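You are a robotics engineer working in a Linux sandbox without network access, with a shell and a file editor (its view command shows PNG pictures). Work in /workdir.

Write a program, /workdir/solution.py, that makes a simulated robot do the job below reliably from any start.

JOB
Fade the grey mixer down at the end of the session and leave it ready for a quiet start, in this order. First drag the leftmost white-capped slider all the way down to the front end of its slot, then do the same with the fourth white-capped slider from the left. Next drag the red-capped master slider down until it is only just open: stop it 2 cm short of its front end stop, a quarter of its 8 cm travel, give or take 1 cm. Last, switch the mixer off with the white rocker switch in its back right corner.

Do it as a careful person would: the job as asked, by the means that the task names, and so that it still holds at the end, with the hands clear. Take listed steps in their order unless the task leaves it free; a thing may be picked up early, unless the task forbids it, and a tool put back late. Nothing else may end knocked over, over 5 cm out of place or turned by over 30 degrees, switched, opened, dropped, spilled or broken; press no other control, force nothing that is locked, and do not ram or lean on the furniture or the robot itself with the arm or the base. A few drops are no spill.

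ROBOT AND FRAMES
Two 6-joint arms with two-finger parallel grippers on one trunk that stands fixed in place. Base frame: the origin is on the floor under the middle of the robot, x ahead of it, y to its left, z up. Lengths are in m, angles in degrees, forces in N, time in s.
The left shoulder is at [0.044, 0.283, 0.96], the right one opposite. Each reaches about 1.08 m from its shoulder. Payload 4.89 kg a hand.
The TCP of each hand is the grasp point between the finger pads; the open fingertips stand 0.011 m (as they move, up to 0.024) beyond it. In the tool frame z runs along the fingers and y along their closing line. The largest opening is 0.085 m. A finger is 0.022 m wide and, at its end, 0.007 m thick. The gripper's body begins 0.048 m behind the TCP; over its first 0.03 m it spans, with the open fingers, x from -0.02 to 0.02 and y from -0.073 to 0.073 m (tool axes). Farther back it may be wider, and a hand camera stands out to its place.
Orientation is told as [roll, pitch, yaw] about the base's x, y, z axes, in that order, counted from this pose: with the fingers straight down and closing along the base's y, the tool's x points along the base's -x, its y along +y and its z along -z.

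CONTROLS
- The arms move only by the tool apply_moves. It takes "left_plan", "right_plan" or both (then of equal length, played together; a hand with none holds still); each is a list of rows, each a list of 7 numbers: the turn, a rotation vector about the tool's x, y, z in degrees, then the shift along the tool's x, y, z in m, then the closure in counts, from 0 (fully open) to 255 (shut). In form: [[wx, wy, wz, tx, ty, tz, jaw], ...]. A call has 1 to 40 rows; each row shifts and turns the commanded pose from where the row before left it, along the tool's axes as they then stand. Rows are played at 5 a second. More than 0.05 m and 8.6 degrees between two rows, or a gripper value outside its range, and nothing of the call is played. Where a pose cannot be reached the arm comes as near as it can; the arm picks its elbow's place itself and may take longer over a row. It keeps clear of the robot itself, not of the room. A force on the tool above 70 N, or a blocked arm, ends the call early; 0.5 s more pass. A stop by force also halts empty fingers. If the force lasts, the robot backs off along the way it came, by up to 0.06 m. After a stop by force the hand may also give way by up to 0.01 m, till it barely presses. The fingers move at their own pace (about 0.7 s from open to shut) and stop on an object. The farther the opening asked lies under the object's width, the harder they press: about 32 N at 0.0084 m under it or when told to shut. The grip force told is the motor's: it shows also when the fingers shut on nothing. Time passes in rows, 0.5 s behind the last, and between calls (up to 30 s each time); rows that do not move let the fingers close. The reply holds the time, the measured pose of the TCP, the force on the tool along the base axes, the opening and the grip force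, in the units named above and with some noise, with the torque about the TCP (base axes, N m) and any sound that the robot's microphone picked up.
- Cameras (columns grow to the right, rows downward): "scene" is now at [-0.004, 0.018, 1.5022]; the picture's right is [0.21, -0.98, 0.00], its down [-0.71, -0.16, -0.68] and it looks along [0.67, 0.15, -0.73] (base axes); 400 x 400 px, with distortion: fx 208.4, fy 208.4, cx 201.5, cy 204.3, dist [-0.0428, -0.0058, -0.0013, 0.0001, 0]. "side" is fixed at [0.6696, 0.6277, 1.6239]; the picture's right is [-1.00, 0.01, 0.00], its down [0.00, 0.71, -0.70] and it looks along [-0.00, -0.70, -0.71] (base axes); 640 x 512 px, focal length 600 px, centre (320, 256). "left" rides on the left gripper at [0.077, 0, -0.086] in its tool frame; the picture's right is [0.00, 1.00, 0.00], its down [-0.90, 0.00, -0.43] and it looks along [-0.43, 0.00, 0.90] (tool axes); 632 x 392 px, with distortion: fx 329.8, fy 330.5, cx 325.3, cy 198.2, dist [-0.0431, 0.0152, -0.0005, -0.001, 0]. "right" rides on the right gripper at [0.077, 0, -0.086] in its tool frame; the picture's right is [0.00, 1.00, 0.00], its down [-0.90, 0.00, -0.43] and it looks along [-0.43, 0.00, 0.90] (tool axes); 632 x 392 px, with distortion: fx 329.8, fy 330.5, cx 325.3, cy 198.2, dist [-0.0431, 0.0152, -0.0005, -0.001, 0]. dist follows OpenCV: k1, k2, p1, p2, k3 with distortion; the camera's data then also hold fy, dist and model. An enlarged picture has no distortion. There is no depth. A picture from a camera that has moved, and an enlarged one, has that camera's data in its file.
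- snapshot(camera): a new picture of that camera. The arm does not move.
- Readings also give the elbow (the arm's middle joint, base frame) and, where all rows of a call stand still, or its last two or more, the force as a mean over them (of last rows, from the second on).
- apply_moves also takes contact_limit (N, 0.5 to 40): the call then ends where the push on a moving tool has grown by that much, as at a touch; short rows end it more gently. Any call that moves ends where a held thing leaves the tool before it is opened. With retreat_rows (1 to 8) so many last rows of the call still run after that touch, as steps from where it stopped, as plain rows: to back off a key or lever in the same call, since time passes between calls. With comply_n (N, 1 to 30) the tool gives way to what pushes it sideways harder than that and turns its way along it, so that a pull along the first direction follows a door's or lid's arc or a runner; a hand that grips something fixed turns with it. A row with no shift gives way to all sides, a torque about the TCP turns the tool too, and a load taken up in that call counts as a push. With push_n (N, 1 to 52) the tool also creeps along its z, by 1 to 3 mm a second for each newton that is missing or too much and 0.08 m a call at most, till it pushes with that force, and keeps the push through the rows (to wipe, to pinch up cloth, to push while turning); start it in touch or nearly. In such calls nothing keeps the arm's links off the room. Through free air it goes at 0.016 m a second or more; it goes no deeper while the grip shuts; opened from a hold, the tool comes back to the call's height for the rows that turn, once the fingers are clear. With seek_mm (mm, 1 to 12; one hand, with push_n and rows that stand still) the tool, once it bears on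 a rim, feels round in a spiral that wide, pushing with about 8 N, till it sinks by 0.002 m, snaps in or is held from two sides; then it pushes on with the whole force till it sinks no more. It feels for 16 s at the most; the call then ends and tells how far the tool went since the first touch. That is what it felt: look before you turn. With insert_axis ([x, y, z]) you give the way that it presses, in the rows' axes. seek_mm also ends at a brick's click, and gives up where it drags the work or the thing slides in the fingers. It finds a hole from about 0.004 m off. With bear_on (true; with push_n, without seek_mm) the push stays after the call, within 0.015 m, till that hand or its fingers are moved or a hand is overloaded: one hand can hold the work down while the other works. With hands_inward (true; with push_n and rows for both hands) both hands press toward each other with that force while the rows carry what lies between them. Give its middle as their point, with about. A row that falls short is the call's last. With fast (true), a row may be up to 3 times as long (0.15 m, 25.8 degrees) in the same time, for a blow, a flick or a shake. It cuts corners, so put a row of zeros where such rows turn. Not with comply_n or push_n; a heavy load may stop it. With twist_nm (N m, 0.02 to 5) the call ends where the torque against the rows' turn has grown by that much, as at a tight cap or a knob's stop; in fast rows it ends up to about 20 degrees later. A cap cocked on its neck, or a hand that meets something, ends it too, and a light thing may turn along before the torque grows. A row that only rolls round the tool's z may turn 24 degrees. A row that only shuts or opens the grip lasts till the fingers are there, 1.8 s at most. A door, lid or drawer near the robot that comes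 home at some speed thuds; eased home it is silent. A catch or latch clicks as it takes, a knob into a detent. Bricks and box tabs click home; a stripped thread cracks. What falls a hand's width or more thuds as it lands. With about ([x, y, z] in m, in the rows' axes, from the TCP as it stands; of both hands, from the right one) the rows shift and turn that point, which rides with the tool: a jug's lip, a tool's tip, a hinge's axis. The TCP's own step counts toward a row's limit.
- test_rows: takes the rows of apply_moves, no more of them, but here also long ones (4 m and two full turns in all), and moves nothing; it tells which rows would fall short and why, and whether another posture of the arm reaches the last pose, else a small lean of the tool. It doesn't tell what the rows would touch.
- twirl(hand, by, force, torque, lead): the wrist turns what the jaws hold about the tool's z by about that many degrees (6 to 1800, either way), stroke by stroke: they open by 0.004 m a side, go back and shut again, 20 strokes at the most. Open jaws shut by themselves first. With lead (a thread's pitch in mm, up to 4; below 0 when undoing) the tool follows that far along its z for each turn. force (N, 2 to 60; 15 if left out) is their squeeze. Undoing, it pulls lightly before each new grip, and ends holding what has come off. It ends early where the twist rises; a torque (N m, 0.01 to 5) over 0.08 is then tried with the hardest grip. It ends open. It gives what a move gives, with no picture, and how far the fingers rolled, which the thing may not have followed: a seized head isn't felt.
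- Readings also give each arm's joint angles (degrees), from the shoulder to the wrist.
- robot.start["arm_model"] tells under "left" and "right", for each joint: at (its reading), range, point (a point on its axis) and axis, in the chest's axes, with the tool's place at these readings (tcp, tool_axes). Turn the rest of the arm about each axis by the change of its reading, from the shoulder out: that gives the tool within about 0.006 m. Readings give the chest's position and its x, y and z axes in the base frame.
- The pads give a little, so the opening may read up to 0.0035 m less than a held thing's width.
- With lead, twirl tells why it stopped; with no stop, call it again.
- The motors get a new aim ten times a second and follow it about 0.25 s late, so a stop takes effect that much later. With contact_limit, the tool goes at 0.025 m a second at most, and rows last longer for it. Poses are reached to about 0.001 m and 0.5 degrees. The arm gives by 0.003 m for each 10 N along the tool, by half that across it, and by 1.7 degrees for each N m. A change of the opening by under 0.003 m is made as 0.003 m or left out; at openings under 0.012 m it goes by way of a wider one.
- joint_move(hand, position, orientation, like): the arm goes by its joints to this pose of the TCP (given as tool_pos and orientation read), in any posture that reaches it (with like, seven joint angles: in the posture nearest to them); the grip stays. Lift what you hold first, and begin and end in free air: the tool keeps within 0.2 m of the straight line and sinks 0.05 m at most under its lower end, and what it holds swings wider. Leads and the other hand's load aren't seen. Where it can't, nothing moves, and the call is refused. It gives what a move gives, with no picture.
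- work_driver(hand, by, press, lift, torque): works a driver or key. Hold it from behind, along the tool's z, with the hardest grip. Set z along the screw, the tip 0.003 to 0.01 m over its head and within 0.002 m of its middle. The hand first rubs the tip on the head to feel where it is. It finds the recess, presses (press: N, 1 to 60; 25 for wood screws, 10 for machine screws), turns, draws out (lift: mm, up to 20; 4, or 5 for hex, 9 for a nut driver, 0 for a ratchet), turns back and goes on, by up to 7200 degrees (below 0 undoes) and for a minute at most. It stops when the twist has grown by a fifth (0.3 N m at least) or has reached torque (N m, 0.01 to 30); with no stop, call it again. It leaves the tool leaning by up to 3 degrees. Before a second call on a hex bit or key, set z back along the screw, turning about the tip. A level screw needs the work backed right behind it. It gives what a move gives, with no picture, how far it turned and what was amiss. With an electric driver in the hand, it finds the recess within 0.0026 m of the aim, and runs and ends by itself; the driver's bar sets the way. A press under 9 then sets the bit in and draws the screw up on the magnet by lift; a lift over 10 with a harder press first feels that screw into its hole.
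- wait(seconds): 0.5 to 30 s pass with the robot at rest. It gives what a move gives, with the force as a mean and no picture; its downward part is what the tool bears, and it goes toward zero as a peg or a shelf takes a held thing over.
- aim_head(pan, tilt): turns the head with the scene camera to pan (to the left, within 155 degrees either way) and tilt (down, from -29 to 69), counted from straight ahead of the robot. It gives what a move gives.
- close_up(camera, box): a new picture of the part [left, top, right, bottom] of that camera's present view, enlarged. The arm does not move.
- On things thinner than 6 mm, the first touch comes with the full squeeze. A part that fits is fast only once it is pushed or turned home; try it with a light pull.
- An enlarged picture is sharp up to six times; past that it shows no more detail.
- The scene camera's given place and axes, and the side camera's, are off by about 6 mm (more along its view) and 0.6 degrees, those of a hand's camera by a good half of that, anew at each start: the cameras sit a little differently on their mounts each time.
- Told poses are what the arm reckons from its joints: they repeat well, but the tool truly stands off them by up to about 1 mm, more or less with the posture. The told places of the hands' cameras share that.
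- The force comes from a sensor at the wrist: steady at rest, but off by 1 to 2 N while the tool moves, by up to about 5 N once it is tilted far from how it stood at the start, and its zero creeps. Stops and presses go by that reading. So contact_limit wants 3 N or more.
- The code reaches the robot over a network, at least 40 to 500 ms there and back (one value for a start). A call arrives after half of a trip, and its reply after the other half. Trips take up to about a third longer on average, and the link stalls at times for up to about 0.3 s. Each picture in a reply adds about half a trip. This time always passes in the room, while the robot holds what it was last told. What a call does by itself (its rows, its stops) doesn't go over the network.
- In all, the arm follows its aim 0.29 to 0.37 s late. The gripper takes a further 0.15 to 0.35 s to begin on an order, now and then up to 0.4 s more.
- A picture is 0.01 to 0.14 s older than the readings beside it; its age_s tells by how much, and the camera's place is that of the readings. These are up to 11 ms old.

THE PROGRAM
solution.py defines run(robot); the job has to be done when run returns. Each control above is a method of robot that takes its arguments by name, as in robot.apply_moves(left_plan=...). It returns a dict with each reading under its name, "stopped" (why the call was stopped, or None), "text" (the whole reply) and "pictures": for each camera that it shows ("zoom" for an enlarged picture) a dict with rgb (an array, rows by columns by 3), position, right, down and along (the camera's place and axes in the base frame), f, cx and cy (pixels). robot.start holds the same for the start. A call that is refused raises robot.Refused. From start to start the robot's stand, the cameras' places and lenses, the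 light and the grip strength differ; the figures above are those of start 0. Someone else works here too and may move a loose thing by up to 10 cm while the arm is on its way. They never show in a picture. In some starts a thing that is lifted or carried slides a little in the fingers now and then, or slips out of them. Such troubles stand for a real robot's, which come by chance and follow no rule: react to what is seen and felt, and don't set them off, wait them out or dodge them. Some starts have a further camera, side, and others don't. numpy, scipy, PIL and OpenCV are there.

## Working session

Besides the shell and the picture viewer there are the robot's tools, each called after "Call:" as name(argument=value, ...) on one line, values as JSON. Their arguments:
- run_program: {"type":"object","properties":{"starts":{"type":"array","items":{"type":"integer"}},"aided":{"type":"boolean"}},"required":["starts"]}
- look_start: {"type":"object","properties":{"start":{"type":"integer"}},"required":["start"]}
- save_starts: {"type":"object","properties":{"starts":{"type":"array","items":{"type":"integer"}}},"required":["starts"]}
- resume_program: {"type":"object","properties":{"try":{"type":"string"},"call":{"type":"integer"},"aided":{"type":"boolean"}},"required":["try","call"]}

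Start 0 reads:
clock: 0.0
left_tool_pos: [0.5108, 0.2315, 1.1613]
left_orientation: [0.0, -0.1, 0.0]
left_contact_force: [0.0, 0.0, 0.0]
left_wrist_torque: [0.0, 0.0, 0.0]
left_width: 0.0851
left_finger_force: 0.0
left_joint angles: [6.8, -3.0, 0.0, 90.2, 87.3, 90.0, 6.8]
left_elbow: [0.037, 0.416, 1.3839]
right_tool_pos: [0.5257, -0.196, 1.2035]
right_orientation: [-0.1, -0.1, 0.0]
right_contact_force: [0.0, 0.0, 0.0]
right_wrist_torque: [0.0, 0.0, 0.0]
right_width: 0.0851
right_finger_force: 0.2
right_joint angles: [10.7, 1.6, 0.0, 79.5, 81.2, 90.1, 10.8]
right_elbow: [0.07, -0.411, 1.385]
chest position: [0.0001, -0.0, 0.9599]
chest axes: [[1.0, -0.0004, 0.0], [0.0004, 1.0, 0.0], [0.0, 0.0, 1.0]]
head pan, tilt: [12.4, 46.8]
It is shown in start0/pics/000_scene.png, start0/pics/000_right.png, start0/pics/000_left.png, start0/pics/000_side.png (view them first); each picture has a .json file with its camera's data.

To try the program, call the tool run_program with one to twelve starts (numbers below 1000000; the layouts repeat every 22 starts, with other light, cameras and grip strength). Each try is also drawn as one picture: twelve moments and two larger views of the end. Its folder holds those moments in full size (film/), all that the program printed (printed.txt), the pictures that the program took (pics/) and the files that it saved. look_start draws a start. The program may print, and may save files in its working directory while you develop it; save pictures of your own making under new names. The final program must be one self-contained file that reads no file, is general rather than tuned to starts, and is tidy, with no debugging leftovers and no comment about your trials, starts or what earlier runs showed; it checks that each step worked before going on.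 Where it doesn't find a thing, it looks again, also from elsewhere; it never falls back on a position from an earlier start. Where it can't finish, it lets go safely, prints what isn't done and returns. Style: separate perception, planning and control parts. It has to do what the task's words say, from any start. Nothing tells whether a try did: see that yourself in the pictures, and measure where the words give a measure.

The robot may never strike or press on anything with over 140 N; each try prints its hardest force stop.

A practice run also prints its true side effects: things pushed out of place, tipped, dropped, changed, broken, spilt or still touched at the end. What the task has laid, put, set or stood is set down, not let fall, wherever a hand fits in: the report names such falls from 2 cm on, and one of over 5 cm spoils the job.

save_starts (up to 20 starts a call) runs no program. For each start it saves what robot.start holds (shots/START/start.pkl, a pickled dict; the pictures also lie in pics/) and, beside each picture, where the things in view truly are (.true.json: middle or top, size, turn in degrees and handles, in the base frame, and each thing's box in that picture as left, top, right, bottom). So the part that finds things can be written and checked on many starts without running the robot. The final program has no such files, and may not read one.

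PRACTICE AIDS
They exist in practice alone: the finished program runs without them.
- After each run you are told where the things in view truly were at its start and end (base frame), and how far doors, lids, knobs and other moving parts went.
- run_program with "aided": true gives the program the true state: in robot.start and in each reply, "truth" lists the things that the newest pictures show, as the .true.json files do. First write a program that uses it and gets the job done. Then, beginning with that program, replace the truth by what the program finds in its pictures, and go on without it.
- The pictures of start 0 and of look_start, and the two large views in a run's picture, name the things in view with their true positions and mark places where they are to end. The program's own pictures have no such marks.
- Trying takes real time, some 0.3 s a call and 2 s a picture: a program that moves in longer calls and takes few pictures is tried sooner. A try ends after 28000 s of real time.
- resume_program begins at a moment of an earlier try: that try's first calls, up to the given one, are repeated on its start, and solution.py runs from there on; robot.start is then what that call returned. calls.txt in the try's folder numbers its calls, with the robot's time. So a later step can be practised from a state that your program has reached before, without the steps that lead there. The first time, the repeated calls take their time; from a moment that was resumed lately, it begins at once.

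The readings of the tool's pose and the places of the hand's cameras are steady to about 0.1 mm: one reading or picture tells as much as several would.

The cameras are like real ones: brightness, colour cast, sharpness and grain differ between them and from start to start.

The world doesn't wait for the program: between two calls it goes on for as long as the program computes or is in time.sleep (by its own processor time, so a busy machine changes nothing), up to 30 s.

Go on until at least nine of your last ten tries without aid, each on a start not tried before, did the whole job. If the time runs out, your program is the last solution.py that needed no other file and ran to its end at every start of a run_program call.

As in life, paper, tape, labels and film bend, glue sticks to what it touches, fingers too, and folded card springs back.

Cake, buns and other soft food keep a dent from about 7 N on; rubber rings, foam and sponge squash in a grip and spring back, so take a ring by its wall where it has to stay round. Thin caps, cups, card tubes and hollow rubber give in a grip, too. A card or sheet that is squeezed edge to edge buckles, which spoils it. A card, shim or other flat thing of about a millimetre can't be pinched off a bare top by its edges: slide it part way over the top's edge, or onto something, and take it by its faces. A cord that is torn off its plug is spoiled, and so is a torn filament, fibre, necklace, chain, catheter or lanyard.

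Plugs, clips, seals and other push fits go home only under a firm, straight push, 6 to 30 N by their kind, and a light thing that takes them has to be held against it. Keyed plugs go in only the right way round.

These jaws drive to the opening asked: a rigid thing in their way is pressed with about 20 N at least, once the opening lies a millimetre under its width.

```bash
cd /workdir; ls -laR . | head -50; cat start0/pics/*.json; nproc; free -g; python3 -V; python3 -c "import cv2, scipy, numpy; print(cv2.__version__, scipy.__version__, numpy.__version__)"
```

```text
.:
total 16
drwxr-xr-x  4 agent agent 4096 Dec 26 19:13 .
drwxr-xr-x 22 root  root  4096 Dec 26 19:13 ..
drwxr-xr-x  2 agent agent 4096 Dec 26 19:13 pics
drwxr-xr-x  3 agent agent 4096 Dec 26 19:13 start0

./pics:
total 8
drwxr-xr-x 2 agent agent 4096 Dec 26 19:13 .
drwxr-xr-x 4 agent agent 4096 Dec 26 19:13 ..

./start0:
total 12
drwxr-xr-x 3 agent agent 4096 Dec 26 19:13 .
drwxr-xr-x 4 agent agent 4096 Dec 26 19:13 ..
drwxr-xr-x 2 agent agent 4096 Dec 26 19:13 pics

./start0/pics:
total 1372
drwxr-xr-x 2 agent agent   4096 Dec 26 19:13 .
drwxr-xr-x 3 agent agent   4096 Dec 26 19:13 ..
-rw-r--r-- 1 agent agent    274 Jan  1  1970 000_left.json
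-rw-r--r-- 1 agent agent 341792 Jan  1  1970 000_left.png
-rw-r--r-- 1 agent agent    274 Jan  1  1970 000_right.json
-rw-r--r-- 1 agent agent 283716 Jan  1  1970 000_right.png
-rw-r--r-- 1 agent agent    276 Jan  1  1970 000_scene.json
-rw-r--r-- 1 agent agent 248895 Jan  1  1970 000_scene.png
-rw-r--r-- 1 agent agent    191 Jan  1  1970 000_side.json
-rw-r--r-- 1 agent agent 496238 Jan  1  1970 000_side.png
{"position": [0.4338, 0.2318, 1.2461], "right": [0.0014, 1.0, 0.0026], "down": [0.9019, -0.0024, 0.4319], "along": [0.4319, 0.0017, -0.9019], "f": 329.8, "cx": 325.3, "cy": 198.2, "fy": 330.5, "dist": [-0.0431, 0.0152, -0.0005, -0.001, 0], "model": "radial", "age_s": 0.123}{"position": [0.4498, -0.1961, 1.29], "right": [0.0015, 1.0, 0.0003], "down": [0.9018, -0.0015, 0.4323], "along": [0.4322, -0.0003, -0.9018], "f": 329.8, "cx": 325.3, "cy": 198.2, "fy": 330.5, "dist": [-0.0431, 0.0152, -0.0005, -0.001, 0], "model": "radial", "age_s": 0.118}{"position": [-0.004, 0.018, 1.5022], "right": [0.2136, -0.9769, 0.0], "down": [-0.712, -0.1557, -0.6847], "along": [0.6689, 0.1463, -0.7288], "f": 208.4, "cx": 201.5, "cy": 204.3, "fy": 208.4, "dist": [-0.0428, -0.0058, -0.0013, 0.0001, 0], "model": "radial", "age_s": 0.108}{"position": [0.6696, 0.6277, 1.6239], "right": [-1.0, 0.0056, 0.0], "down": [0.004, 0.712, -0.7021], "along": [-0.004, -0.7021, -0.712], "f": 600.5, "cx": 320.0, "cy": 256.0, "age_s": 0.116}2
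               total        used        free      shared  buff/cache   available
Mem:               3           0           3           0           0           3
Swap:              0           0           0
Python 3.13.15
4.12.0 1.16.1 2.3.5
```

View /workdir/start0/pics/000_scene.png

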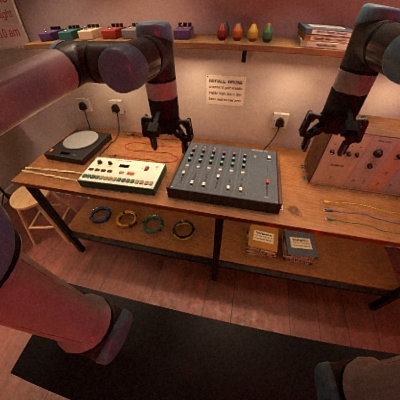

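View /workdir/start0/pics/000_right.png

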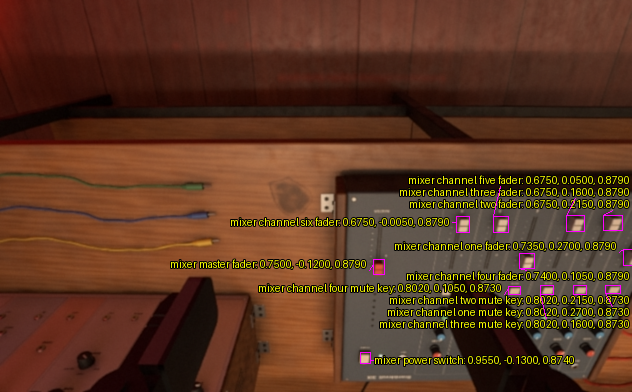

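View /workdir/start0/pics/000_left.png

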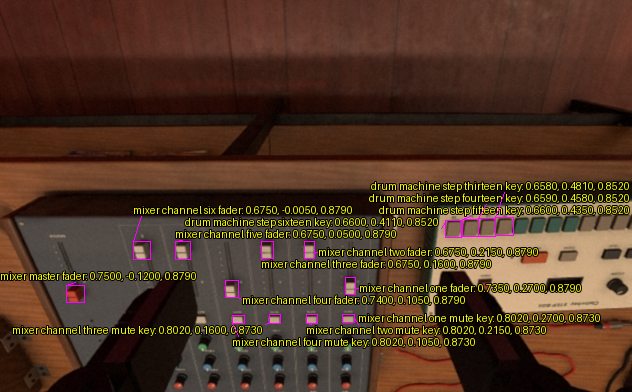

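View /workdir/start0/pics/000_side.png

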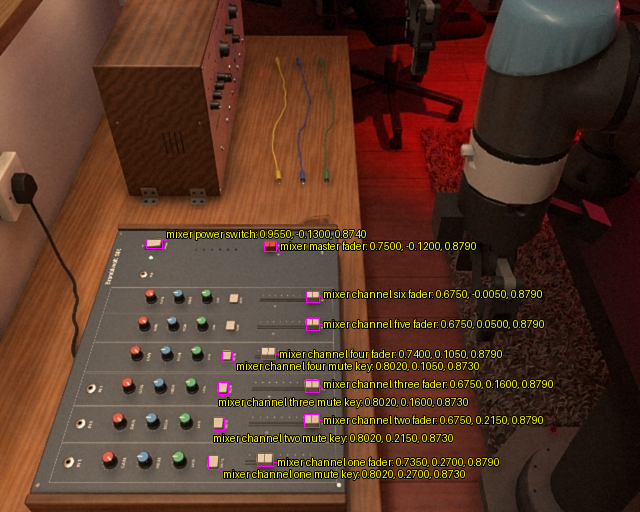

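Call:
save_starts(starts=[0,1,2,3,4,5,6,7,8,9,10,11,12,13,14,15,16,17,18,19])

```text
shots/0: start.pkl, pics/000_scene.true.json, pics/000_right.true.json, pics/000_left.true.json, pics/000_side.true.json
shots/1: start.pkl, pics/000_scene.true.json, pics/000_right.true.json, pics/000_left.true.json, pics/000_side.true.json
shots/2: start.pkl, pics/000_scene.true.json, pics/000_right.true.json, pics/000_left.true.json, pics/000_side.true.json
shots/3: start.pkl, pics/000_scene.true.json, pics/000_right.true.json, pics/000_left.true.json, pics/000_side.true.json
shots/4: start.pkl, pics/000_scene.true.json, pics/000_right.true.json, pics/000_left.true.json, pics/000_side.true.json
shots/5: start.pkl, pics/000_scene.true.json, pics/000_right.true.json, pics/000_left.true.json, pics/000_side.true.json
shots/6: start.pkl, pics/000_scene.true.json, pics/000_right.true.json, pics/000_left.true.json, pics/000_side.true.json
shots/7: start.pkl, pics/000_scene.true.json, pics/000_right.true.json, pics/000_left.true.json, pics/000_side.true.json
shots/8: start.pkl, pics/000_scene.true.json, pics/000_right.true.json, pics/000_left.true.json, pics/000_side.true.json
shots/9: start.pkl, pics/000_scene.true.json, pics/000_right.true.json, pics/000_left.true.json, pics/000_side.true.json
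shots/10: start.pkl, pics/000_scene.true.json, pics/000_right.true.json, pics/000_left.true.json, pics/000_side.true.json
shots/11: start.pkl, pics/000_scene.true.json, pics/000_right.true.json, pics/000_left.true.json, pics/000_side.true.json
shots/12: start.pkl, pics/000_scene.true.json, pics/000_right.true.json, pics/000_left.true.json, pics/000_side.true.json
shots/13: start.pkl, pics/000_scene.true.json, pics/000_right.true.json, pics/000_left.true.json, pics/000_side.true.json
shots/14: start.pkl, pics/000_scene.true.json, pics/000_right.true.json, pics/000_left.true.json, pics/000_side.true.json
shots/15: start.pkl, pics/000_scene.true.json, pics/000_right.true.json, pics/000_left.true.json, pics/000_side.true.json
shots/16: start.pkl, pics/000_scene.true.json, pics/000_right.true.json, pics/000_left.true.json, pics/000_side.true.json
shots/17: start.pkl, pics/000_scene.true.json, pics/000_right.true.json, pics/000_left.true.json, pics/000_side.true.json
shots/18: start.pkl, pics/000_scene.true.json, pics/000_right.true.json, pics/000_left.true.json, pics/000_side.true.json
shots/19: start.pkl, pics/000_scene.true.json, pics/000_right.true.json, pics/000_left.true.json, pics/000_side.true.json
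```

```bash
cd /workdir; ls -R shots/0 shots/1; python3 -c "
import pickle, numpy as np
d=pickle.load(open('shots/0/start.pkl','rb'))
def show(d,ind=0):
    for k,v in d.items():
        if isinstance(v,dict):
            print(' '*ind+str(k)); show(v,ind+2)
        elif isinstance(v,np.ndarray) and v.size>20: print(' '*ind+str(k),v.shape,v.dtype)
        else: print(' '*ind+str(k),repr(v))
show(d)
"; cat shots/0/pics/000_side.true.json; echo; cat shots/0/pics/000_scene.true.json
```

```text
shots/0:
pics
start.pkl

shots/0/pics:
000_left.json
000_left.png
000_left.true.json
000_right.json
000_right.png
000_right.true.json
000_scene.json
000_scene.png
000_scene.true.json
000_side.json
000_side.png
000_side.true.json

shots/1:
pics
start.pkl

shots/1/pics:
000_left.json
000_left.png
000_left.true.json
000_right.json
000_right.png
000_right.true.json
000_scene.json
000_scene.png
000_scene.true.json
000_side.json
000_side.png
000_side.true.json
stopped None
text 'clock: 0.0\nleft_tool_pos: [0.5108, 0.2315, 1.1613]\nleft_orientation: [0.0, -0.1, 0.0]\nleft_contact_force: [0.0, 0.0, 0.0]\nleft_wrist_torque: [0.0, 0.0, 0.0]\nleft_width: 0.0851\nleft_finger_force: 0.0\nleft_joint angles: [6.8, -3.0, 0.0, 90.2, 87.3, 90.0, 6.8]\nleft_elbow: [0.037, 0.416, 1.3839]\nright_tool_pos: [0.5257, -0.196, 1.2035]\nright_orientation: [-0.1, -0.1, 0.0]\nright_contact_force: [0.0, 0.0, 0.0]\nright_wrist_torque: [0.0, 0.0, 0.0]\nright_width: 0.0851\nright_finger_force: 0.2\nright_joint angles: [10.7, 1.6, 0.0, 79.5, 81.2, 90.1, 10.8]\nright_elbow: [0.07, -0.411, 1.385]\nchest position: [0.0001, -0.0, 0.9599]\nchest axes: [[1.0, -0.0004, 0.0], [0.0004, 1.0, 0.0], [0.0, 0.0, 1.0]]\nhead pan, tilt: [12.4, 46.8]'
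clock 0.0
left_tool_pos [0.5108, 0.2315, 1.1613]
left_orientation [0.0, -0.1, 0.0]
left_contact_force [0.0, 0.0, 0.0]
left_wrist_torque [0.0, 0.0, 0.0]
left_width 0.0851
left_finger_force 0.0
left_joint angles [6.8, -3.0, 0.0, 90.2, 87.3, 90.0, 6.8]
left_elbow [0.037, 0.416, 1.3839]
right_tool_pos [0.5257, -0.196, 1.2035]
right_orientation [-0.1, -0.1, 0.0]
right_contact_force [0.0, 0.0, 0.0]
right_wrist_torque [0.0, 0.0, 0.0]
right_width 0.0851
right_finger_force 0.2
right_joint angles [10.7, 1.6, 0.0, 79.5, 81.2, 90.1, 10.8]
right_elbow [0.07, -0.411, 1.385]
chest position [0.0001, -0.0, 0.9599]
chest axes [[1.0, -0.0004, 0.0], [0.0004, 1.0, 0.0], [0.0, 0.0, 1.0]]
head pan, tilt [12.4, 46.8]
pictures
  scene
    position array([-0.004 ,  0.018 ,  1.5022])
    right array([ 0.2136, -0.9769,  0.    ])
    down array([-0.712 , -0.1557, -0.6847])
    along array([ 0.6689,  0.1463, -0.7288])
    f 208.4
    cx 201.5
    cy 204.3
    fy 208.4
    dist array([-0.0428, -0.0058, -0.0013,  0.0001,  0.    ])
    model 'radial'
    age_s 0.108
    rgb (400, 400, 3) uint8
  right
    position array([ 0.4498, -0.1961,  1.29  ])
    right array([1.5e-03, 1.0e+00, 3.0e-04])
    down array([ 0.9018, -0.0015,  0.4323])
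    along array([ 4.322e-01, -3.000e-04, -9.018e-01])
    f 329.8
    cx 325.3
    cy 198.2
    fy 330.5
    dist array([-0.0431,  0.0152, -0.0005, -0.001 ,  0.    ])
    model 'radial'
    age_s 0.118
    rgb (392, 632, 3) uint8
  left
    position array([0.4338, 0.2318, 1.2461])
    right array([0.0014, 1.    , 0.0026])
    down array([ 0.9019, -0.0024,  0.4319])
    along array([ 0.4319,  0.0017, -0.9019])
    f 329.8
    cx 325.3
    cy 198.2
    fy 330.5
    dist array([-0.0431,  0.0152, -0.0005, -0.001 ,  0.    ])
    model 'radial'
    age_s 0.123
    rgb (392, 632, 3) uint8
  side
    position array([0.6696, 0.6277, 1.6239])
    right array([-1.    ,  0.0056,  0.    ])
    down array([ 0.004 ,  0.712 , -0.7021])
    along array([-0.004 , -0.7021, -0.712 ])
    f 600.5
    cx 320.0
    cy 256.0
    age_s 0.116
    rgb (512, 640, 3) uint8
arm_model
  left
    at [6.76, -2.97, 0.0, 90.23, 87.31, 90.03, 6.76]
    range [[-170.0, 170.0], [-95.0, 112.0], [0.0, 0.0], [2.0, 164.0], [-66.0, 273.0], [-170.0, 170.0], [-175.0, 175.0]]
    point [[0.06, 0.42, 0.0], [0.0438, 0.283, 0.0], [0.0438, 0.283, 0.0], [0.0373, 0.4156, 0.4244], [0.4261, 0.3696, 0.4432], [0.4112, 0.2434, 0.4432], [0.5106, 0.2317, 0.3433]]
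    axis [[0.0, 0.0, -1.0], [0.1177, 0.9931, 0.0], [0.0, 0.0, 0.0], [0.1177, 0.9931, 0.0], [-0.1177, -0.9931, 0.0], [0.9931, -0.1177, 0.001], [-0.001, -0.0003, 1.0]]
    slides [False, False, False, False, False, False, False]
    tcp [0.5107, 0.2318, 0.2013]
    tool_axes [[-1.0, 0.0, -0.001], [0.0, 1.0, 0.0003], [0.001, 0.0003, -1.0]]
  right
    at [10.74, 1.6, 0.0, 79.5, 81.17, 90.13, 10.75]
    range [[-170.0, 170.0], [-95.0, 112.0], [0.0, 0.0], [2.0, 164.0], [-66.0, 273.0], [-170.0, 170.0], [-175.0, 175.0]]
    point [[0.06, -0.42, 0.0], [0.0343, -0.2844, 0.0], [0.0343, -0.2844, 0.0], [0.0703, -0.4109, 0.4248], [0.4508, -0.3387, 0.4855], [0.4272, -0.214, 0.4855], [0.5256, -0.1955, 0.3856]]
    axis [[0.0, 0.0, 1.0], [-0.1864, 0.9825, 0.0], [0.0, 0.0, 0.0], [-0.1864, 0.9825, 0.0], [0.1864, -0.9825, 0.0], [-0.9825, -0.1864, -0.0012], [0.0017, -0.0021, -1.0]]
    slides [False, False, False, False, False, False, False]
    tcp [0.5258, -0.1958, 0.2436]
    tool_axes [[-1.0, 0.0002, -0.0017], [0.0002, 1.0, -0.0021], [0.0017, -0.0021, -1.0]]
{"time_s": 0.0, "things": [{"name": "mixer channel one fader", "centre": [0.735, 0.27, 0.879], "handles": [[0.735, 0.27, 0.881]], "moves": "slides", "axis": [1.0, 0.0, 0.0], "now": 0.06, "shut_open": [0.0, 0.08], "box": [257, 453, 273, 466]}, {"name": "mixer channel four fader", "centre": [0.74, 0.105, 0.879], "handles": [[0.74, 0.105, 0.881]], "moves": "slides", "axis": [1.0, 0.0, 0.0], "now": 0.065, "shut_open": [0.0, 0.08], "box": [261, 347, 275, 359]}, {"name": "mixer master fader", "centre": [0.75, -0.12, 0.879], "handles": [[0.75, -0.12, 0.881]], "moves": "slides", "axis": [1.0, 0.0, 0.0], "now": 0.075, "shut_open": [0.0, 0.08], "box": [264, 241, 276, 251]}, {"name": "mixer power switch", "centre": [0.955, -0.13, 0.874], "handles":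 [[0.964, -0.13, 0.877]], "moves": "turns", "axis": [0.0, 1.0, 0.0], "pivot": [0.955, -0.13, 0.874], "now": 7.0, "shut_open": [-7.0, 7.0], "box": [146, 239, 162, 248]}, {"name": "mixer channel two fader", "centre": [0.675, 0.215, 0.879], "handles": [[0.675, 0.215, 0.881]], "moves": "slides", "axis": [1.0, 0.0, 0.0], "now": 0.0, "shut_open": [0.0, 0.08], "box": [304, 414, 319, 427]}, {"name": "mixer channel three fader", "centre": [0.675, 0.16, 0.879], "handles": [[0.675, 0.16, 0.881]], "moves": "slides", "axis": [1.0, 0.0, 0.0], "now": 0.0, "shut_open": [0.0, 0.08], "box": [305, 380, 319, 392]}, {"name": "mixer channel five fader", "centre": [0.675, 0.05, 0.879], "handles": [[0.675, 0.05, 0.881]], "moves": "slides", "axis": [1.0, 0.0, 0.0], "now": 0.0, "shut_open": [0.0, 0.08], "box": [306, 318, 319, 330]}, {"name": "drum machine step sixteen key", "centre": [0.66, 0.411, 0.852], "handles": [[0.66, 0.411, 0.856]], "moves": "slides", "axis": [0.0, 0.0, -1.0], "now": -0.0, "shut_open": [0.0, 0.003]}, {"name": "drum machine step fifteen key", "centre": [0.66, 0.435, 0.852], "handles": [[0.66, 0.435, 0.856]], "moves": "slides", "axis": [0.0, 0.0, -1.0], "now": -0.0, "shut_open": [0.0, 0.003]}, {"name": "mixer channel six fader", "centre": [0.675, -0.005, 0.879], "handles": [[0.675, -0.005, 0.881]], "moves": "slides", "axis": [1.0, 0.0, 0.0], "now": 0.0, "shut_open": [0.0, 0.08], "box": [306, 291, 319, 302]}, {"name": "mixer channel two mute key", "centre": [0.802, 0.215, 0.873], "handles": [[0.802, 0.215, 0.876]], "moves": "slides", "axis": [0.0, 0.0, -1.0], "now": -0.0, "shut_open": [0.0, 0.003], "box": [213, 417, 224, 430]}, {"name": "drum machine step fourteen key", "centre": [0.659, 0.458, 0.852], "handles": [[0.659, 0.458, 0.856]], "moves": "slides", "axis": [0.0, 0.0,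 -1.0], "now": -0.0, "shut_open": [0.0, 0.003]}, {"name": "mixer channel one mute key", "centre": [0.802, 0.27, 0.873], "handles": [[0.802, 0.27, 0.876]], "moves": "slides", "axis": [0.0, 0.0, -1.0], "now": -0.0, "shut_open": [0.0, 0.003], "box": [208, 455, 219, 469]}, {"name": "mixer channel three mute key", "centre": [0.802, 0.16, 0.873], "handles": [[0.802, 0.16, 0.876]], "moves": "slides", "axis": [0.0, 0.0, -1.0], "now": -0.0, "shut_open": [0.0, 0.003], "box": [218, 382, 228, 394]}, {"name": "drum machine step thirteen key", "centre": [0.658, 0.481, 0.852], "handles": [[0.658, 0.481, 0.856]], "moves": "slides", "axis": [0.0, 0.0, -1.0], "now": -0.0, "shut_open": [0.0, 0.003]}, {"name": "mixer channel four mute key", "centre": [0.802, 0.105, 0.873], "handles": [[0.802, 0.105, 0.876]], "moves": "slides", "axis": [0.0, 0.0, -1.0], "now": -0.0, "shut_open": [0.0, 0.003], "box": [222, 351, 232, 361]}]}
{"time_s": 0.0, "things": [{"name": "mixer channel one fader", "centre": [0.735, 0.27, 0.879], "handles": [[0.735, 0.27, 0.881]], "moves": "slides", "axis": [1.0, 0.0, 0.0], "now": 0.06, "shut_open": [0.0, 0.08]}, {"name": "mixer channel four fader", "centre": [0.74, 0.105, 0.879], "handles": [[0.74, 0.105, 0.881]], "moves": "slides", "axis": [1.0, 0.0, 0.0], "now": 0.065, "shut_open": [0.0, 0.08]}, {"name": "mixer master fader", "centre": [0.75, -0.12, 0.879], "handles": [[0.75, -0.12, 0.881]], "moves": "slides", "axis": [1.0, 0.0, 0.0], "now": 0.075, "shut_open": [0.0, 0.08]}, {"name": "mixer power switch", "centre": [0.955, -0.13, 0.874], "handles": [[0.964, -0.13, 0.877]], "moves": "turns", "axis": [0.0, 1.0, 0.0], "pivot": [0.955, -0.13, 0.874], "now": 7.0, "shut_open": [-7.0, 7.0]}, {"name": "mixer channel two fader", "centre": [0.675, 0.215, 0.879], "handles": [[0.675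, 0.215, 0.881]], "moves": "slides", "axis": [1.0, 0.0, 0.0], "now": 0.0, "shut_open": [0.0, 0.08]}, {"name": "mixer channel three fader", "centre": [0.675, 0.16, 0.879], "handles": [[0.675, 0.16, 0.881]], "moves": "slides", "axis": [1.0, 0.0, 0.0], "now": 0.0, "shut_open": [0.0, 0.08]}, {"name": "mixer channel five fader", "centre": [0.675, 0.05, 0.879], "handles": [[0.675, 0.05, 0.881]], "moves": "slides", "axis": [1.0, 0.0, 0.0], "now": 0.0, "shut_open": [0.0, 0.08]}, {"name": "drum machine step sixteen key", "centre": [0.66, 0.411, 0.852], "handles": [[0.66, 0.411, 0.856]], "moves": "slides", "axis": [0.0, 0.0, -1.0], "now": -0.0, "shut_open": [0.0, 0.003]}, {"name": "drum machine step fifteen key", "centre": [0.66, 0.435, 0.852], "handles": [[0.66, 0.435, 0.856]], "moves": "slides", "axis": [0.0, 0.0, -1.0], "now": -0.0, "shut_open": [0.0, 0.003]}, {"name": "mixer channel six fader", "centre": [0.675, -0.005, 0.879], "handles": [[0.675, -0.005, 0.881]], "moves": "slides", "axis": [1.0, 0.0, 0.0], "now": 0.0, "shut_open": [0.0, 0.08]}, {"name": "mixer channel two mute key", "centre": [0.802, 0.215, 0.873], "handles": [[0.802, 0.215, 0.876]], "moves": "slides", "axis": [0.0, 0.0, -1.0], "now": -0.0, "shut_open": [0.0, 0.003]}, {"name": "drum machine step fourteen key", "centre": [0.659, 0.458, 0.852], "handles": [[0.659, 0.458, 0.856]], "moves": "slides", "axis": [0.0, 0.0, -1.0], "now": -0.0, "shut_open": [0.0, 0.003]}, {"name": "mixer channel one mute key", "centre": [0.802, 0.27, 0.873], "handles": [[0.802, 0.27, 0.876]], "moves": "slides", "axis": [0.0, 0.0, -1.0], "now": -0.0, "shut_open": [0.0, 0.003]}, {"name": "mixer channel three mute key", "centre": [0.802, 0.16, 0.873], "handles": [[0.802, 0.16, 0.876]], "moves": "slides", "axis": [0.0, 0.0, -1.0], "now": -0.0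, "shut_open": [0.0, 0.003]}, {"name": "drum machine step thirteen key", "centre": [0.658, 0.481, 0.852], "handles": [[0.658, 0.481, 0.856]], "moves": "slides", "axis": [0.0, 0.0, -1.0], "now": -0.0, "shut_open": [0.0, 0.003]}, {"name": "mixer channel four mute key", "centre": [0.802, 0.105, 0.873], "handles": [[0.802, 0.105, 0.876]], "moves": "slides", "axis": [0.0, 0.0, -1.0], "now": -0.0, "shut_open": [0.0, 0.003]}]}
```

Call:
save_starts(starts=[20,21,22,23,24,25,26,27,28,29,30,31,32,33,34,35,36,37,38,39])

```text
shots/20: start.pkl, pics/000_scene.true.json, pics/000_right.true.json, pics/000_left.true.json, pics/000_side.true.json
shots/21: start.pkl, pics/000_scene.true.json, pics/000_right.true.json, pics/000_left.true.json, pics/000_side.true.json
shots/22: start.pkl, pics/000_scene.true.json, pics/000_right.true.json, pics/000_left.true.json, pics/000_side.true.json
shots/23: start.pkl, pics/000_scene.true.json, pics/000_right.true.json, pics/000_left.true.json, pics/000_side.true.json
shots/24: start.pkl, pics/000_scene.true.json, pics/000_right.true.json, pics/000_left.true.json, pics/000_side.true.json
shots/25: start.pkl, pics/000_scene.true.json, pics/000_right.true.json, pics/000_left.true.json, pics/000_side.true.json
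shots/26: start.pkl, pics/000_scene.true.json, pics/000_right.true.json, pics/000_left.true.json, pics/000_side.true.json
shots/27: start.pkl, pics/000_scene.true.json, pics/000_right.true.json, pics/000_left.true.json, pics/000_side.true.json
shots/28: start.pkl, pics/000_scene.true.json, pics/000_right.true.json, pics/000_left.true.json, pics/000_side.true.json
shots/29: start.pkl, pics/000_scene.true.json, pics/000_right.true.json, pics/000_left.true.json, pics/000_side.true.json
shots/30: start.pkl, pics/000_scene.true.json, pics/000_right.true.json, pics/000_left.true.json, pics/000_side.true.json
shots/31: start.pkl, pics/000_scene.true.json, pics/000_right.true.json, pics/000_left.true.json, pics/000_side.true.json
shots/32: start.pkl, pics/000_scene.true.json, pics/000_right.true.json, pics/000_left.true.json, pics/000_side.true.json
shots/33: start.pkl, pics/000_scene.true.json, pics/000_right.true.json, pics/000_left.true.json, pics/000_side.true.json
shots/34: start.pkl, pics/000_scene.true.json, pics/000_right.true.json, pics/000_left.true.json, pics/000_side.true.json
shots/35: start.pkl, pics/000_scene.true.json, pics/000_right.true.json, pics/000_left.true.json, pics/000_side.true.json
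shots/36: start.pkl, pics/000_scene.true.json, pics/000_right.true.json, pics/000_left.true.json, pics/000_side.true.json
shots/37: start.pkl, pics/000_scene.true.json, pics/000_right.true.json, pics/000_left.true.json, pics/000_side.true.json
shots/38: start.pkl, pics/000_scene.true.json, pics/000_right.true.json, pics/000_left.true.json, pics/000_side.true.json
shots/39: start.pkl, pics/000_scene.true.json, pics/000_right.true.json, pics/000_left.true.json, pics/000_side.true.json
```

```bash
cd /workdir; mkdir -p dev; cat > dev/summ.py <<'E'
import pickle, json, glob, numpy as np, sys, os
ss=sorted(int(s) for s in os.listdir('shots'))
for s in ss:
    d=pickle.load(open(f'shots/{s}/start.pkl','rb'))
    T={}
    for f in glob.glob(f'shots/{s}/pics/*.true.json'):
        for t in json.load(open(f))['things']: T[t['name']]=t
    g=lambda n:T.get(n,{})
    a=g('mixer channel one fader');b=g('mixer channel four fader');m=g('mixer master fader');p=g('mixer power switch')
    print(s,list(d['pictures']),'L',d['left_tool_pos'],'R',d['right_tool_pos'],d['head pan, tilt'],d['chest position'])
    print('    ',a.get('centre'),a.get('now'),a.get('axis'),b.get('centre'),b.get('now'),m.get('centre'),m.get('now'),p.get('centre'),p.get('now'),p.get('handles'), [ (n.split()[2],t['now']) for n,t in T.items() if 'channel' in n and 'fader' in n and t['now']>0], len(T))
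E
python3 dev/summ.py
```

```text
0 ['scene', 'right', 'left', 'side'] L [0.5108, 0.2315, 1.1613] R [0.5257, -0.196, 1.2035] [12.4, 46.8] [0.0001, -0.0, 0.9599]
     [0.735, 0.27, 0.879] 0.06 [1.0, 0.0, 0.0] [0.74, 0.105, 0.879] 0.065 [0.75, -0.12, 0.879] 0.075 [0.955, -0.13, 0.874] 7.0 [[0.964, -0.13, 0.877]] [('one', 0.06), ('four', 0.065)] 16
1 ['scene', 'right', 'left', 'side'] L [0.526, 0.1934, 1.1745] R [0.5751, -0.374, 1.1951] [-2.4, 42.0] [-0.0, -0.0001, 0.96]
     [0.735, 0.17, 0.879] 0.06 [1.0, 0.0, 0.0] [0.74, 0.005, 0.879] 0.065 [0.75, -0.22, 0.879] 0.075 [0.955, -0.23, 0.874] 7.0 [[0.964, -0.23, 0.877]] [('one', 0.06), ('four', 0.065)] 16
2 ['scene', 'right', 'left', 'side'] L [0.5574, 0.2162, 1.1701] R [0.5129, -0.2249, 1.1791] [-5.2, 33.1] [-0.0003, 0.0001, 0.96]
     [0.735, 0.22, 0.879] 0.06 [1.0, 0.0, 0.0] [0.74, 0.055, 0.879] 0.065 [0.75, -0.17, 0.879] 0.075 [0.955, -0.18, 0.874] 7.0 [[0.964, -0.18, 0.877]] [('one', 0.06), ('four', 0.065)] 16
3 ['scene', 'right', 'left', 'side'] L [0.5476, 0.2968, 1.1876] R [0.5188, -0.2107, 1.2158] [9.5, 43.6] [-0.0, -0.0001, 0.9601]
     [0.735, 0.27, 0.879] 0.06 [1.0, 0.0, 0.0] [0.74, 0.105, 0.879] 0.065 [0.75, -0.12, 0.879] 0.075 [0.955, -0.13, 0.874] 7.0 [[0.964, -0.13, 0.877]] [('one', 0.06), ('four', 0.065)] 16
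4 ['scene', 'right', 'left', 'side'] L [0.4415, 0.174, 1.223] R [0.4828, -0.285, 1.2182] [-3.4, 33.9] [-0.0001, -0.0001, 0.96]
     [0.735, 0.17, 0.879] 0.06 [1.0, 0.0, 0.0] [0.74, 0.005, 0.879] 0.065 [0.75, -0.22, 0.879] 0.075 [0.955, -0.23, 0.874] 7.0 [[0.964, -0.23, 0.877]] [('one', 0.06), ('four', 0.065)] 7
5 ['scene', 'right', 'left', 'side'] L [0.5177, 0.2156, 1.1435] R [0.4876, -0.2771, 1.225] [2.1, 27.6] [0.0001, 0.0001, 0.9601]
     [0.735, 0.22, 0.879] 0.06 [1.0, 0.0, 0.0] [0.74, 0.055, 0.879] 0.065 [0.75, -0.17, 0.879] 0.075 [0.955, -0.18, 0.874] 7.0 [[0.964, -0.18, 0.877]] [('one', 0.06), ('four', 0.065)] 16
6 ['scene', 'right', 'left', 'side'] L [0.5698, 0.2903, 1.15] R [0.4442, -0.1677, 1.2229] [0.2, 44.2] [-0.0001, 0.0, 0.96]
     [0.735, 0.27, 0.879] 0.06 [1.0, 0.0, 0.0] [0.74, 0.105, 0.879] 0.065 [0.75, -0.12, 0.879] 0.075 [0.955, -0.13, 0.874] 7.0 [[0.964, -0.13, 0.877]] [('one', 0.06), ('four', 0.065)] 16
7 ['scene', 'right', 'left', 'side'] L [0.5158, 0.2204, 1.2079] R [0.499, -0.2559, 1.2289] [6.2, 39.9] [0.0001, -0.0, 0.9601]
     [0.735, 0.17, 0.879] 0.06 [1.0, 0.0, 0.0] [0.74, 0.005, 0.879] 0.065 [0.75, -0.22, 0.879] 0.075 [0.955, -0.23, 0.874] 7.0 [[0.964, -0.23, 0.877]] [('one', 0.06), ('four', 0.065)] 16
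8 ['scene', 'right', 'left', 'side'] L [0.4476, 0.1551, 1.2013] R [0.5012, -0.2513, 1.2131] [9.5, 30.8] [-0.0002, 0.0, 0.9601]
     [0.735, 0.22, 0.879] 0.06 [1.0, 0.0, 0.0] [0.74, 0.055, 0.879] 0.065 [0.75, -0.17, 0.879] 0.075 [0.955, -0.18, 0.874] 7.0 [[0.964, -0.18, 0.877]] [('one', 0.06), ('four', 0.065)] 8
9 ['scene', 'right', 'left', 'side'] L [0.4474, 0.1581, 1.2127] R [0.5293, -0.184, 1.1696] [10.9, 46.7] [-0.0003, 0.0, 0.9599]
     [0.735, 0.27, 0.879] 0.06 [1.0, 0.0, 0.0] [0.74, 0.105, 0.879] 0.065 [0.75, -0.12, 0.879] 0.075 [0.955, -0.13, 0.874] 7.0 [[0.964, -0.13, 0.877]] [('one', 0.06), ('four', 0.065)] 12
10 ['scene', 'right', 'left', 'side'] L [0.5275, 0.1887, 1.149] R [0.6054, -0.2671, 1.139] [0.7, 43.9] [0.0, 0.0001, 0.9601]
     [0.735, 0.17, 0.879] 0.06 [1.0, 0.0, 0.0] [0.74, 0.005, 0.879] 0.065 [0.75, -0.22, 0.879] 0.075 [0.955, -0.23, 0.874] 7.0 [[0.964, -0.23, 0.877]] [('one', 0.06), ('four', 0.065)] 16
11 ['scene', 'right', 'left', 'side'] L [0.6401, 0.3177, 1.1308] R [0.4453, -0.1641, 1.2313] [4.1, 34.1] [0.0001, 0.0001, 0.96]
     [0.735, 0.22, 0.879] 0.06 [1.0, 0.0, 0.0] [0.74, 0.055, 0.879] 0.065 [0.75, -0.17, 0.879] 0.075 [0.955, -0.18, 0.874] 7.0 [[0.964, -0.18, 0.877]] [('one', 0.06), ('four', 0.065)] 16
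12 ['scene', 'right', 'left', 'side'] L [0.5142, 0.225, 1.1485] R [0.4381, -0.1819, 1.2231] [4.0, 28.2] [0.0001, -0.0, 0.9601]
     [0.735, 0.27, 0.879] 0.06 [1.0, 0.0, 0.0] [0.74, 0.105, 0.879] 0.065 [0.75, -0.12, 0.879] 0.075 [0.955, -0.13, 0.874] 7.0 [[0.964, -0.13, 0.877]] [('one', 0.06), ('four', 0.065)] 16
13 ['scene', 'right', 'left', 'side'] L [0.4531, 0.1396, 1.1873] R [0.4814, -0.287, 1.206] [9.9, 35.8] [0.0001, 0.0002, 0.9601]
     [0.735, 0.17, 0.879] 0.06 [1.0, 0.0, 0.0] [0.74, 0.005, 0.879] 0.065 [0.75, -0.22, 0.879] 0.075 [0.955, -0.23, 0.874] 7.0 [[0.964, -0.23, 0.877]] [('one', 0.06), ('four', 0.065)] 11
14 ['scene', 'right', 'left', 'side'] L [0.451, 0.147, 1.2105] R [0.4426, -0.1709, 1.2177] [-7.1, 31.1] [-0.0001, 0.0001, 0.9599]
     [0.735, 0.22, 0.879] 0.06 [1.0, 0.0, 0.0] [0.74, 0.055, 0.879] 0.065 [0.75, -0.17, 0.879] 0.075 [0.955, -0.18, 0.874] 7.0 [[0.964, -0.18, 0.877]] [('one', 0.06), ('four', 0.065)] 8
15 ['scene', 'right', 'left', 'side'] L [0.4618, 0.1103, 1.2166] R [0.4721, -0.3024, 1.1709] [1.9, 39.5] [0.0001, 0.0, 0.9603]
     [0.735, 0.17, 0.879] 0.06 [1.0, 0.0, 0.0] [0.74, 0.005, 0.879] 0.065 [0.75, -0.22, 0.879] 0.075 [0.955, -0.23, 0.874] 7.0 [[0.964, -0.23, 0.877]] [('one', 0.06), ('four', 0.065)] 8
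16 ['scene', 'right', 'left', 'side'] L [0.4397, 0.178, 1.23] R [0.5309, -0.1799, 1.1461] [6.2, 35.4] [0.0, 0.0001, 0.96]
     [0.735, 0.22, 0.879] 0.06 [1.0, 0.0, 0.0] [0.74, 0.055, 0.879] 0.065 [0.75, -0.17, 0.879] 0.075 [0.955, -0.18, 0.874] 7.0 [[0.964, -0.18, 0.877]] [('one', 0.06), ('four', 0.065)] 12
17 ['scene', 'right', 'left', 'side'] L [0.4476, 0.1561, 1.2221] R [0.4686, -0.3076, 1.2224] [2.3, 44.6] [0.0002, 0.0002, 0.96]
     [0.735, 0.17, 0.879] 0.06 [1.0, 0.0, 0.0] [0.74, 0.005, 0.879] 0.065 [0.75, -0.22, 0.879] 0.075 [0.955, -0.23, 0.874] 7.0 [[0.964, -0.23, 0.877]] [('one', 0.06), ('four', 0.065)] 7
18 ['scene', 'right', 'left', 'side'] L [0.5269, 0.1902, 1.1925] R [0.5298, -0.1835, 1.1815] [9.1, 42.7] [0.0002, 0.0, 0.96]
     [0.735, 0.22, 0.879] 0.06 [1.0, 0.0, 0.0] [0.74, 0.055, 0.879] 0.065 [0.75, -0.17, 0.879] 0.075 [0.955, -0.18, 0.874] 7.0 [[0.964, -0.18, 0.877]] [('one', 0.06), ('four', 0.065)] 16
19 ['scene', 'right', 'left', 'side'] L [0.5304, 0.182, 1.1264] R [0.5193, -0.2115, 1.1822] [8.9, 43.0] [0.0002, -0.0, 0.96]
     [0.735, 0.22, 0.879] 0.06 [1.0, 0.0, 0.0] [0.74, 0.055, 0.879] 0.065 [0.75, -0.17, 0.879] 0.075 [0.955, -0.18, 0.874] 7.0 [[0.964, -0.18, 0.877]] [('one', 0.06), ('four', 0.065)] 16
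20 ['scene', 'right', 'left', 'side'] L [0.5344, 0.1702, 1.1832] R [0.5693, -0.1948, 1.167] [-7.2, 26.8] [-0.0, -0.0001, 0.96]
     [0.735, 0.22, 0.879] 0.06 [1.0, 0.0, 0.0] [0.74, 0.055, 0.879] 0.065 [0.75, -0.17, 0.879] 0.075 [0.955, -0.18, 0.874] 7.0 [[0.964, -0.18, 0.877]] [('one', 0.06), ('four', 0.065)] 16
21 ['scene', 'right', 'left', 'side'] L [0.5109, 0.2311, 1.2294] R [0.5153, -0.22, 1.1318] [-0.3, 33.9] [-0.0001, 0.0002, 0.96]
     [0.735, 0.22, 0.879] 0.06 [1.0, 0.0, 0.0] [0.74, 0.055, 0.879] 0.065 [0.75, -0.17, 0.879] 0.075 [0.955, -0.18, 0.874] 7.0 [[0.964, -0.18, 0.877]] [('one', 0.06), ('four', 0.065)] 15
22 ['scene', 'right', 'left', 'side'] L [0.5273, 0.1913, 1.1899] R [0.5389, -0.1548, 1.1478] [4.0, 40.6] [-0.0001, -0.0002, 0.9599]
     [0.735, 0.27, 0.879] 0.06 [1.0, 0.0, 0.0] [0.74, 0.105, 0.879] 0.065 [0.75, -0.12, 0.879] 0.075 [0.955, -0.13, 0.874] 7.0 [[0.964, -0.13, 0.877]] [('one', 0.06), ('four', 0.065)] 16
23 ['scene', 'right', 'left', 'side'] L [0.5466, 0.1239, 1.1434] R [0.476, -0.296, 1.2253] [-2.1, 39.5] [0.0001, 0.0001, 0.9601]
     [0.735, 0.17, 0.879] 0.06 [1.0, 0.0, 0.0] [0.74, 0.005, 0.879] 0.065 [0.75, -0.22, 0.879] 0.075 [0.955, -0.23, 0.874] 7.0 [[0.964, -0.23, 0.877]] [('one', 0.06), ('four', 0.065)] 16
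24 ['scene', 'right', 'left', 'side'] L [0.5215, 0.2062, 1.1792] R [0.5033, -0.2463, 1.1497] [5.7, 45.2] [-0.0001, -0.0, 0.9599]
     [0.735, 0.22, 0.879] 0.06 [1.0, 0.0, 0.0] [0.74, 0.055, 0.879] 0.065 [0.75, -0.17, 0.879] 0.075 [0.955, -0.18, 0.874] 7.0 [[0.964, -0.18, 0.877]] [('one', 0.06), ('four', 0.065)] 16
25 ['scene', 'right', 'left', 'side'] L [0.5167, 0.2187, 1.1897] R [0.4588, -0.1223, 1.1866] [10.4, 45.1] [-0.0001, 0.0001, 0.9601]
     [0.735, 0.27, 0.879] 0.06 [1.0, 0.0, 0.0] [0.74, 0.105, 0.879] 0.065 [0.75, -0.12, 0.879] 0.075 [0.955, -0.13, 0.874] 7.0 [[0.964, -0.13, 0.877]] [('one', 0.06), ('four', 0.065)] 15
26 ['scene', 'right', 'left', 'side'] L [0.5243, 0.198, 1.1607] R [0.5143, -0.2232, 1.148] [6.7, 31.3] [0.0001, 0.0, 0.96]
     [0.735, 0.17, 0.879] 0.06 [1.0, 0.0, 0.0] [0.74, 0.005, 0.879] 0.065 [0.75, -0.22, 0.879] 0.075 [0.955, -0.23, 0.874] 7.0 [[0.964, -0.23, 0.877]] [('one', 0.06), ('four', 0.065)] 16
27 ['scene', 'right', 'left', 'side'] L [0.5873, 0.1888, 1.1375] R [0.5109, -0.2304, 1.2035] [13.2, 46.2] [0.0001, 0.0002, 0.9599]
     [0.735, 0.22, 0.879] 0.06 [1.0, 0.0, 0.0] [0.74, 0.055, 0.879] 0.065 [0.75, -0.17, 0.879] 0.075 [0.955, -0.18, 0.874] 7.0 [[0.964, -0.18, 0.877]] [('one', 0.06), ('four', 0.065)] 16
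28 ['scene', 'right', 'left', 'side'] L [0.4441, 0.1662, 1.2262] R [0.4406, -0.1756, 1.222] [-0.2, 39.9] [0.0001, 0.0001, 0.9599]
     [0.735, 0.27, 0.879] 0.06 [1.0, 0.0, 0.0] [0.74, 0.105, 0.879] 0.065 [0.75, -0.12, 0.879] 0.075 [0.955, -0.13, 0.874] 7.0 [[0.964, -0.13, 0.877]] [('one', 0.06), ('four', 0.065)] 8
29 ['scene', 'right', 'left', 'side'] L [0.5375, 0.1595, 1.1432] R [0.4932, -0.2657, 1.1662] [-3.1, 46.9] [0.0001, -0.0, 0.96]
     [0.735, 0.17, 0.879] 0.06 [1.0, 0.0, 0.0] [0.74, 0.005, 0.879] 0.065 [0.75, -0.22, 0.879] 0.075 [0.955, -0.23, 0.874] 7.0 [[0.964, -0.23, 0.877]] [('one', 0.06), ('four', 0.065)] 16
30 ['scene', 'right', 'left', 'side'] L [0.5166, 0.2175, 1.1962] R [0.5678, -0.1928, 1.1632] [-0.6, 29.7] [0.0001, 0.0001, 0.9601]
     [0.735, 0.22, 0.879] 0.06 [1.0, 0.0, 0.0] [0.74, 0.055, 0.879] 0.065 [0.75, -0.17, 0.879] 0.075 [0.955, -0.18, 0.874] 7.0 [[0.964, -0.18, 0.877]] [('one', 0.06), ('four', 0.065)] 16
31 ['scene', 'right', 'left', 'side'] L [0.5154, 0.2198, 1.1949] R [0.5286, -0.1863, 1.1516] [7.8, 37.4] [-0.0002, -0.0001, 0.9602]
     [0.735, 0.27, 0.879] 0.06 [1.0, 0.0, 0.0] [0.74, 0.105, 0.879] 0.065 [0.75, -0.12, 0.879] 0.075 [0.955, -0.13, 0.874] 7.0 [[0.964, -0.13, 0.877]] [('one', 0.06), ('four', 0.065)] 16
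32 ['scene', 'right', 'left', 'side'] L [0.4429, 0.1694, 1.2142] R [0.5169, -0.2175, 1.2168] [-4.9, 43.7] [-0.0, 0.0, 0.9599]
     [0.735, 0.17, 0.879] 0.06 [1.0, 0.0, 0.0] [0.74, 0.005, 0.879] 0.065 [0.75, -0.22, 0.879] 0.075 [0.955, -0.23, 0.874] 7.0 [[0.964, -0.23, 0.877]] [('one', 0.06), ('four', 0.065)] 9
33 ['scene', 'right', 'left', 'side'] L [0.498, 0.2561, 1.1396] R [0.4407, -0.1768, 1.2224] [13.1, 35.4] [0.0001, -0.0001, 0.96]
     [0.735, 0.22, 0.879] 0.06 [1.0, 0.0, 0.0] [0.74, 0.055, 0.879] 0.065 [0.75, -0.17, 0.879] 0.075 [0.955, -0.18, 0.874] 7.0 [[0.964, -0.18, 0.877]] [('one', 0.06), ('four', 0.065)] 16
34 ['scene', 'right', 'left', 'side'] L [0.5285, 0.3062, 1.1669] R [0.5308, -0.1801, 1.1873] [2.8, 31.9] [0.0, 0.0, 0.9598]
     [0.735, 0.27, 0.879] 0.06 [1.0, 0.0, 0.0] [0.74, 0.105, 0.879] 0.065 [0.75, -0.12, 0.879] 0.075 [0.955, -0.13, 0.874] 7.0 [[0.964, -0.13, 0.877]] [('one', 0.06), ('four', 0.065)] 16
35 ['scene', 'right', 'left', 'side'] L [0.5462, 0.1264, 1.1419] R [0.5084, -0.2366, 1.2212] [-10.9, 35.0] [0.0, 0.0001, 0.9602]
     [0.735, 0.17, 0.879] 0.06 [1.0, 0.0, 0.0] [0.74, 0.005, 0.879] 0.065 [0.75, -0.22, 0.879] 0.075 [0.955, -0.23, 0.874] 7.0 [[0.964, -0.23, 0.877]] [('one', 0.06), ('four', 0.065)] 16
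36 ['scene', 'right', 'left', 'side'] L [0.5124, 0.2275, 1.187] R [0.4391, -0.1793, 1.2229] [-3.9, 31.5] [0.0001, 0.0, 0.9599]
     [0.735, 0.22, 0.879] 0.06 [1.0, 0.0, 0.0] [0.74, 0.055, 0.879] 0.065 [0.75, -0.17, 0.879] 0.075 [0.955, -0.18, 0.874] 7.0 [[0.964, -0.18, 0.877]] [('one', 0.06), ('four', 0.065)] 16
37 ['scene', 'right', 'left', 'side'] L [0.4621, 0.1075, 1.1633] R [0.6216, -0.3686, 1.1389] [1.3, 25.2] [-0.0001, 0.0002, 0.9601]
     [0.735, 0.17, 0.879] 0.06 [1.0, 0.0, 0.0] [0.74, 0.005, 0.879] 0.065 [0.75, -0.22, 0.879] 0.075 [0.955, -0.23, 0.874] 7.0 [[0.964, -0.23, 0.877]] [('one', 0.06), ('four', 0.065)] 14
38 ['scene', 'right', 'left', 'side'] L [0.528, 0.188, 1.1669] R [0.4896, -0.2726, 1.159] [-0.2, 41.9] [-0.0, -0.0001, 0.96]
     [0.735, 0.22, 0.879] 0.06 [1.0, 0.0, 0.0] [0.74, 0.055, 0.879] 0.065 [0.75, -0.17, 0.879] 0.075 [0.955, -0.18, 0.874] 7.0 [[0.964, -0.18, 0.877]] [('one', 0.06), ('four', 0.065)] 16
39 ['scene', 'right', 'left', 'side'] L [0.5303, 0.1816, 1.1274] R [0.5958, -0.347, 1.1749] [3.1, 29.1] [-0.0, -0.0001, 0.9601]
     [0.735, 0.17, 0.879] 0.06 [1.0, 0.0, 0.0] [0.74, 0.005, 0.879] 0.065 [0.75, -0.22, 0.879] 0.075 [0.955, -0.23, 0.874] 7.0 [[0.964, -0.23, 0.877]] [('one', 0.06), ('four', 0.065)] 16
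```

```bash
cd /workdir; cat > dev/mont.py <<'E'
import pickle, sys, numpy as np, cv2
def mont(ims, cols, out):
    h=max(i.shape[0] for i in ims); w=max(i.shape[1] for i in ims)
    rows=(len(ims)+cols-1)//cols
    M=np.zeros((rows*h,cols*w,3),np.uint8)
    for k,i in enumerate(ims):
        M[k//cols*h:k//cols*h+i.shape[0],k%cols*w:k%cols*w+i.shape[1]]=i
    cv2.imwrite(out,M[...,::-1])
if __name__=='__main__':
    cam=sys.argv[1]; cols=int(sys.argv[2]); ims=[]
    for s in sys.argv[3:]:
        d=pickle.load(open(f'shots/{s}/start.pkl','rb'))
        im=d['pictures'][cam]['rgb'].copy()
        cv2.putText(im,s,(5,20),0,0.7,(255,255,0),2)
        ims.append(im)
    mont(ims,cols,'dev/m.png')
E
python3 dev/mont.py scene 4 1 2 3 4 5 6 7 8 9 10 11 12; cp dev/m.png dev/m1.png; python3 dev/mont.py right 3 1 2 3 4 5 6 7 8 9 10 11 12; cp dev/m.png dev/m2.png
```

```text
(no output)
```

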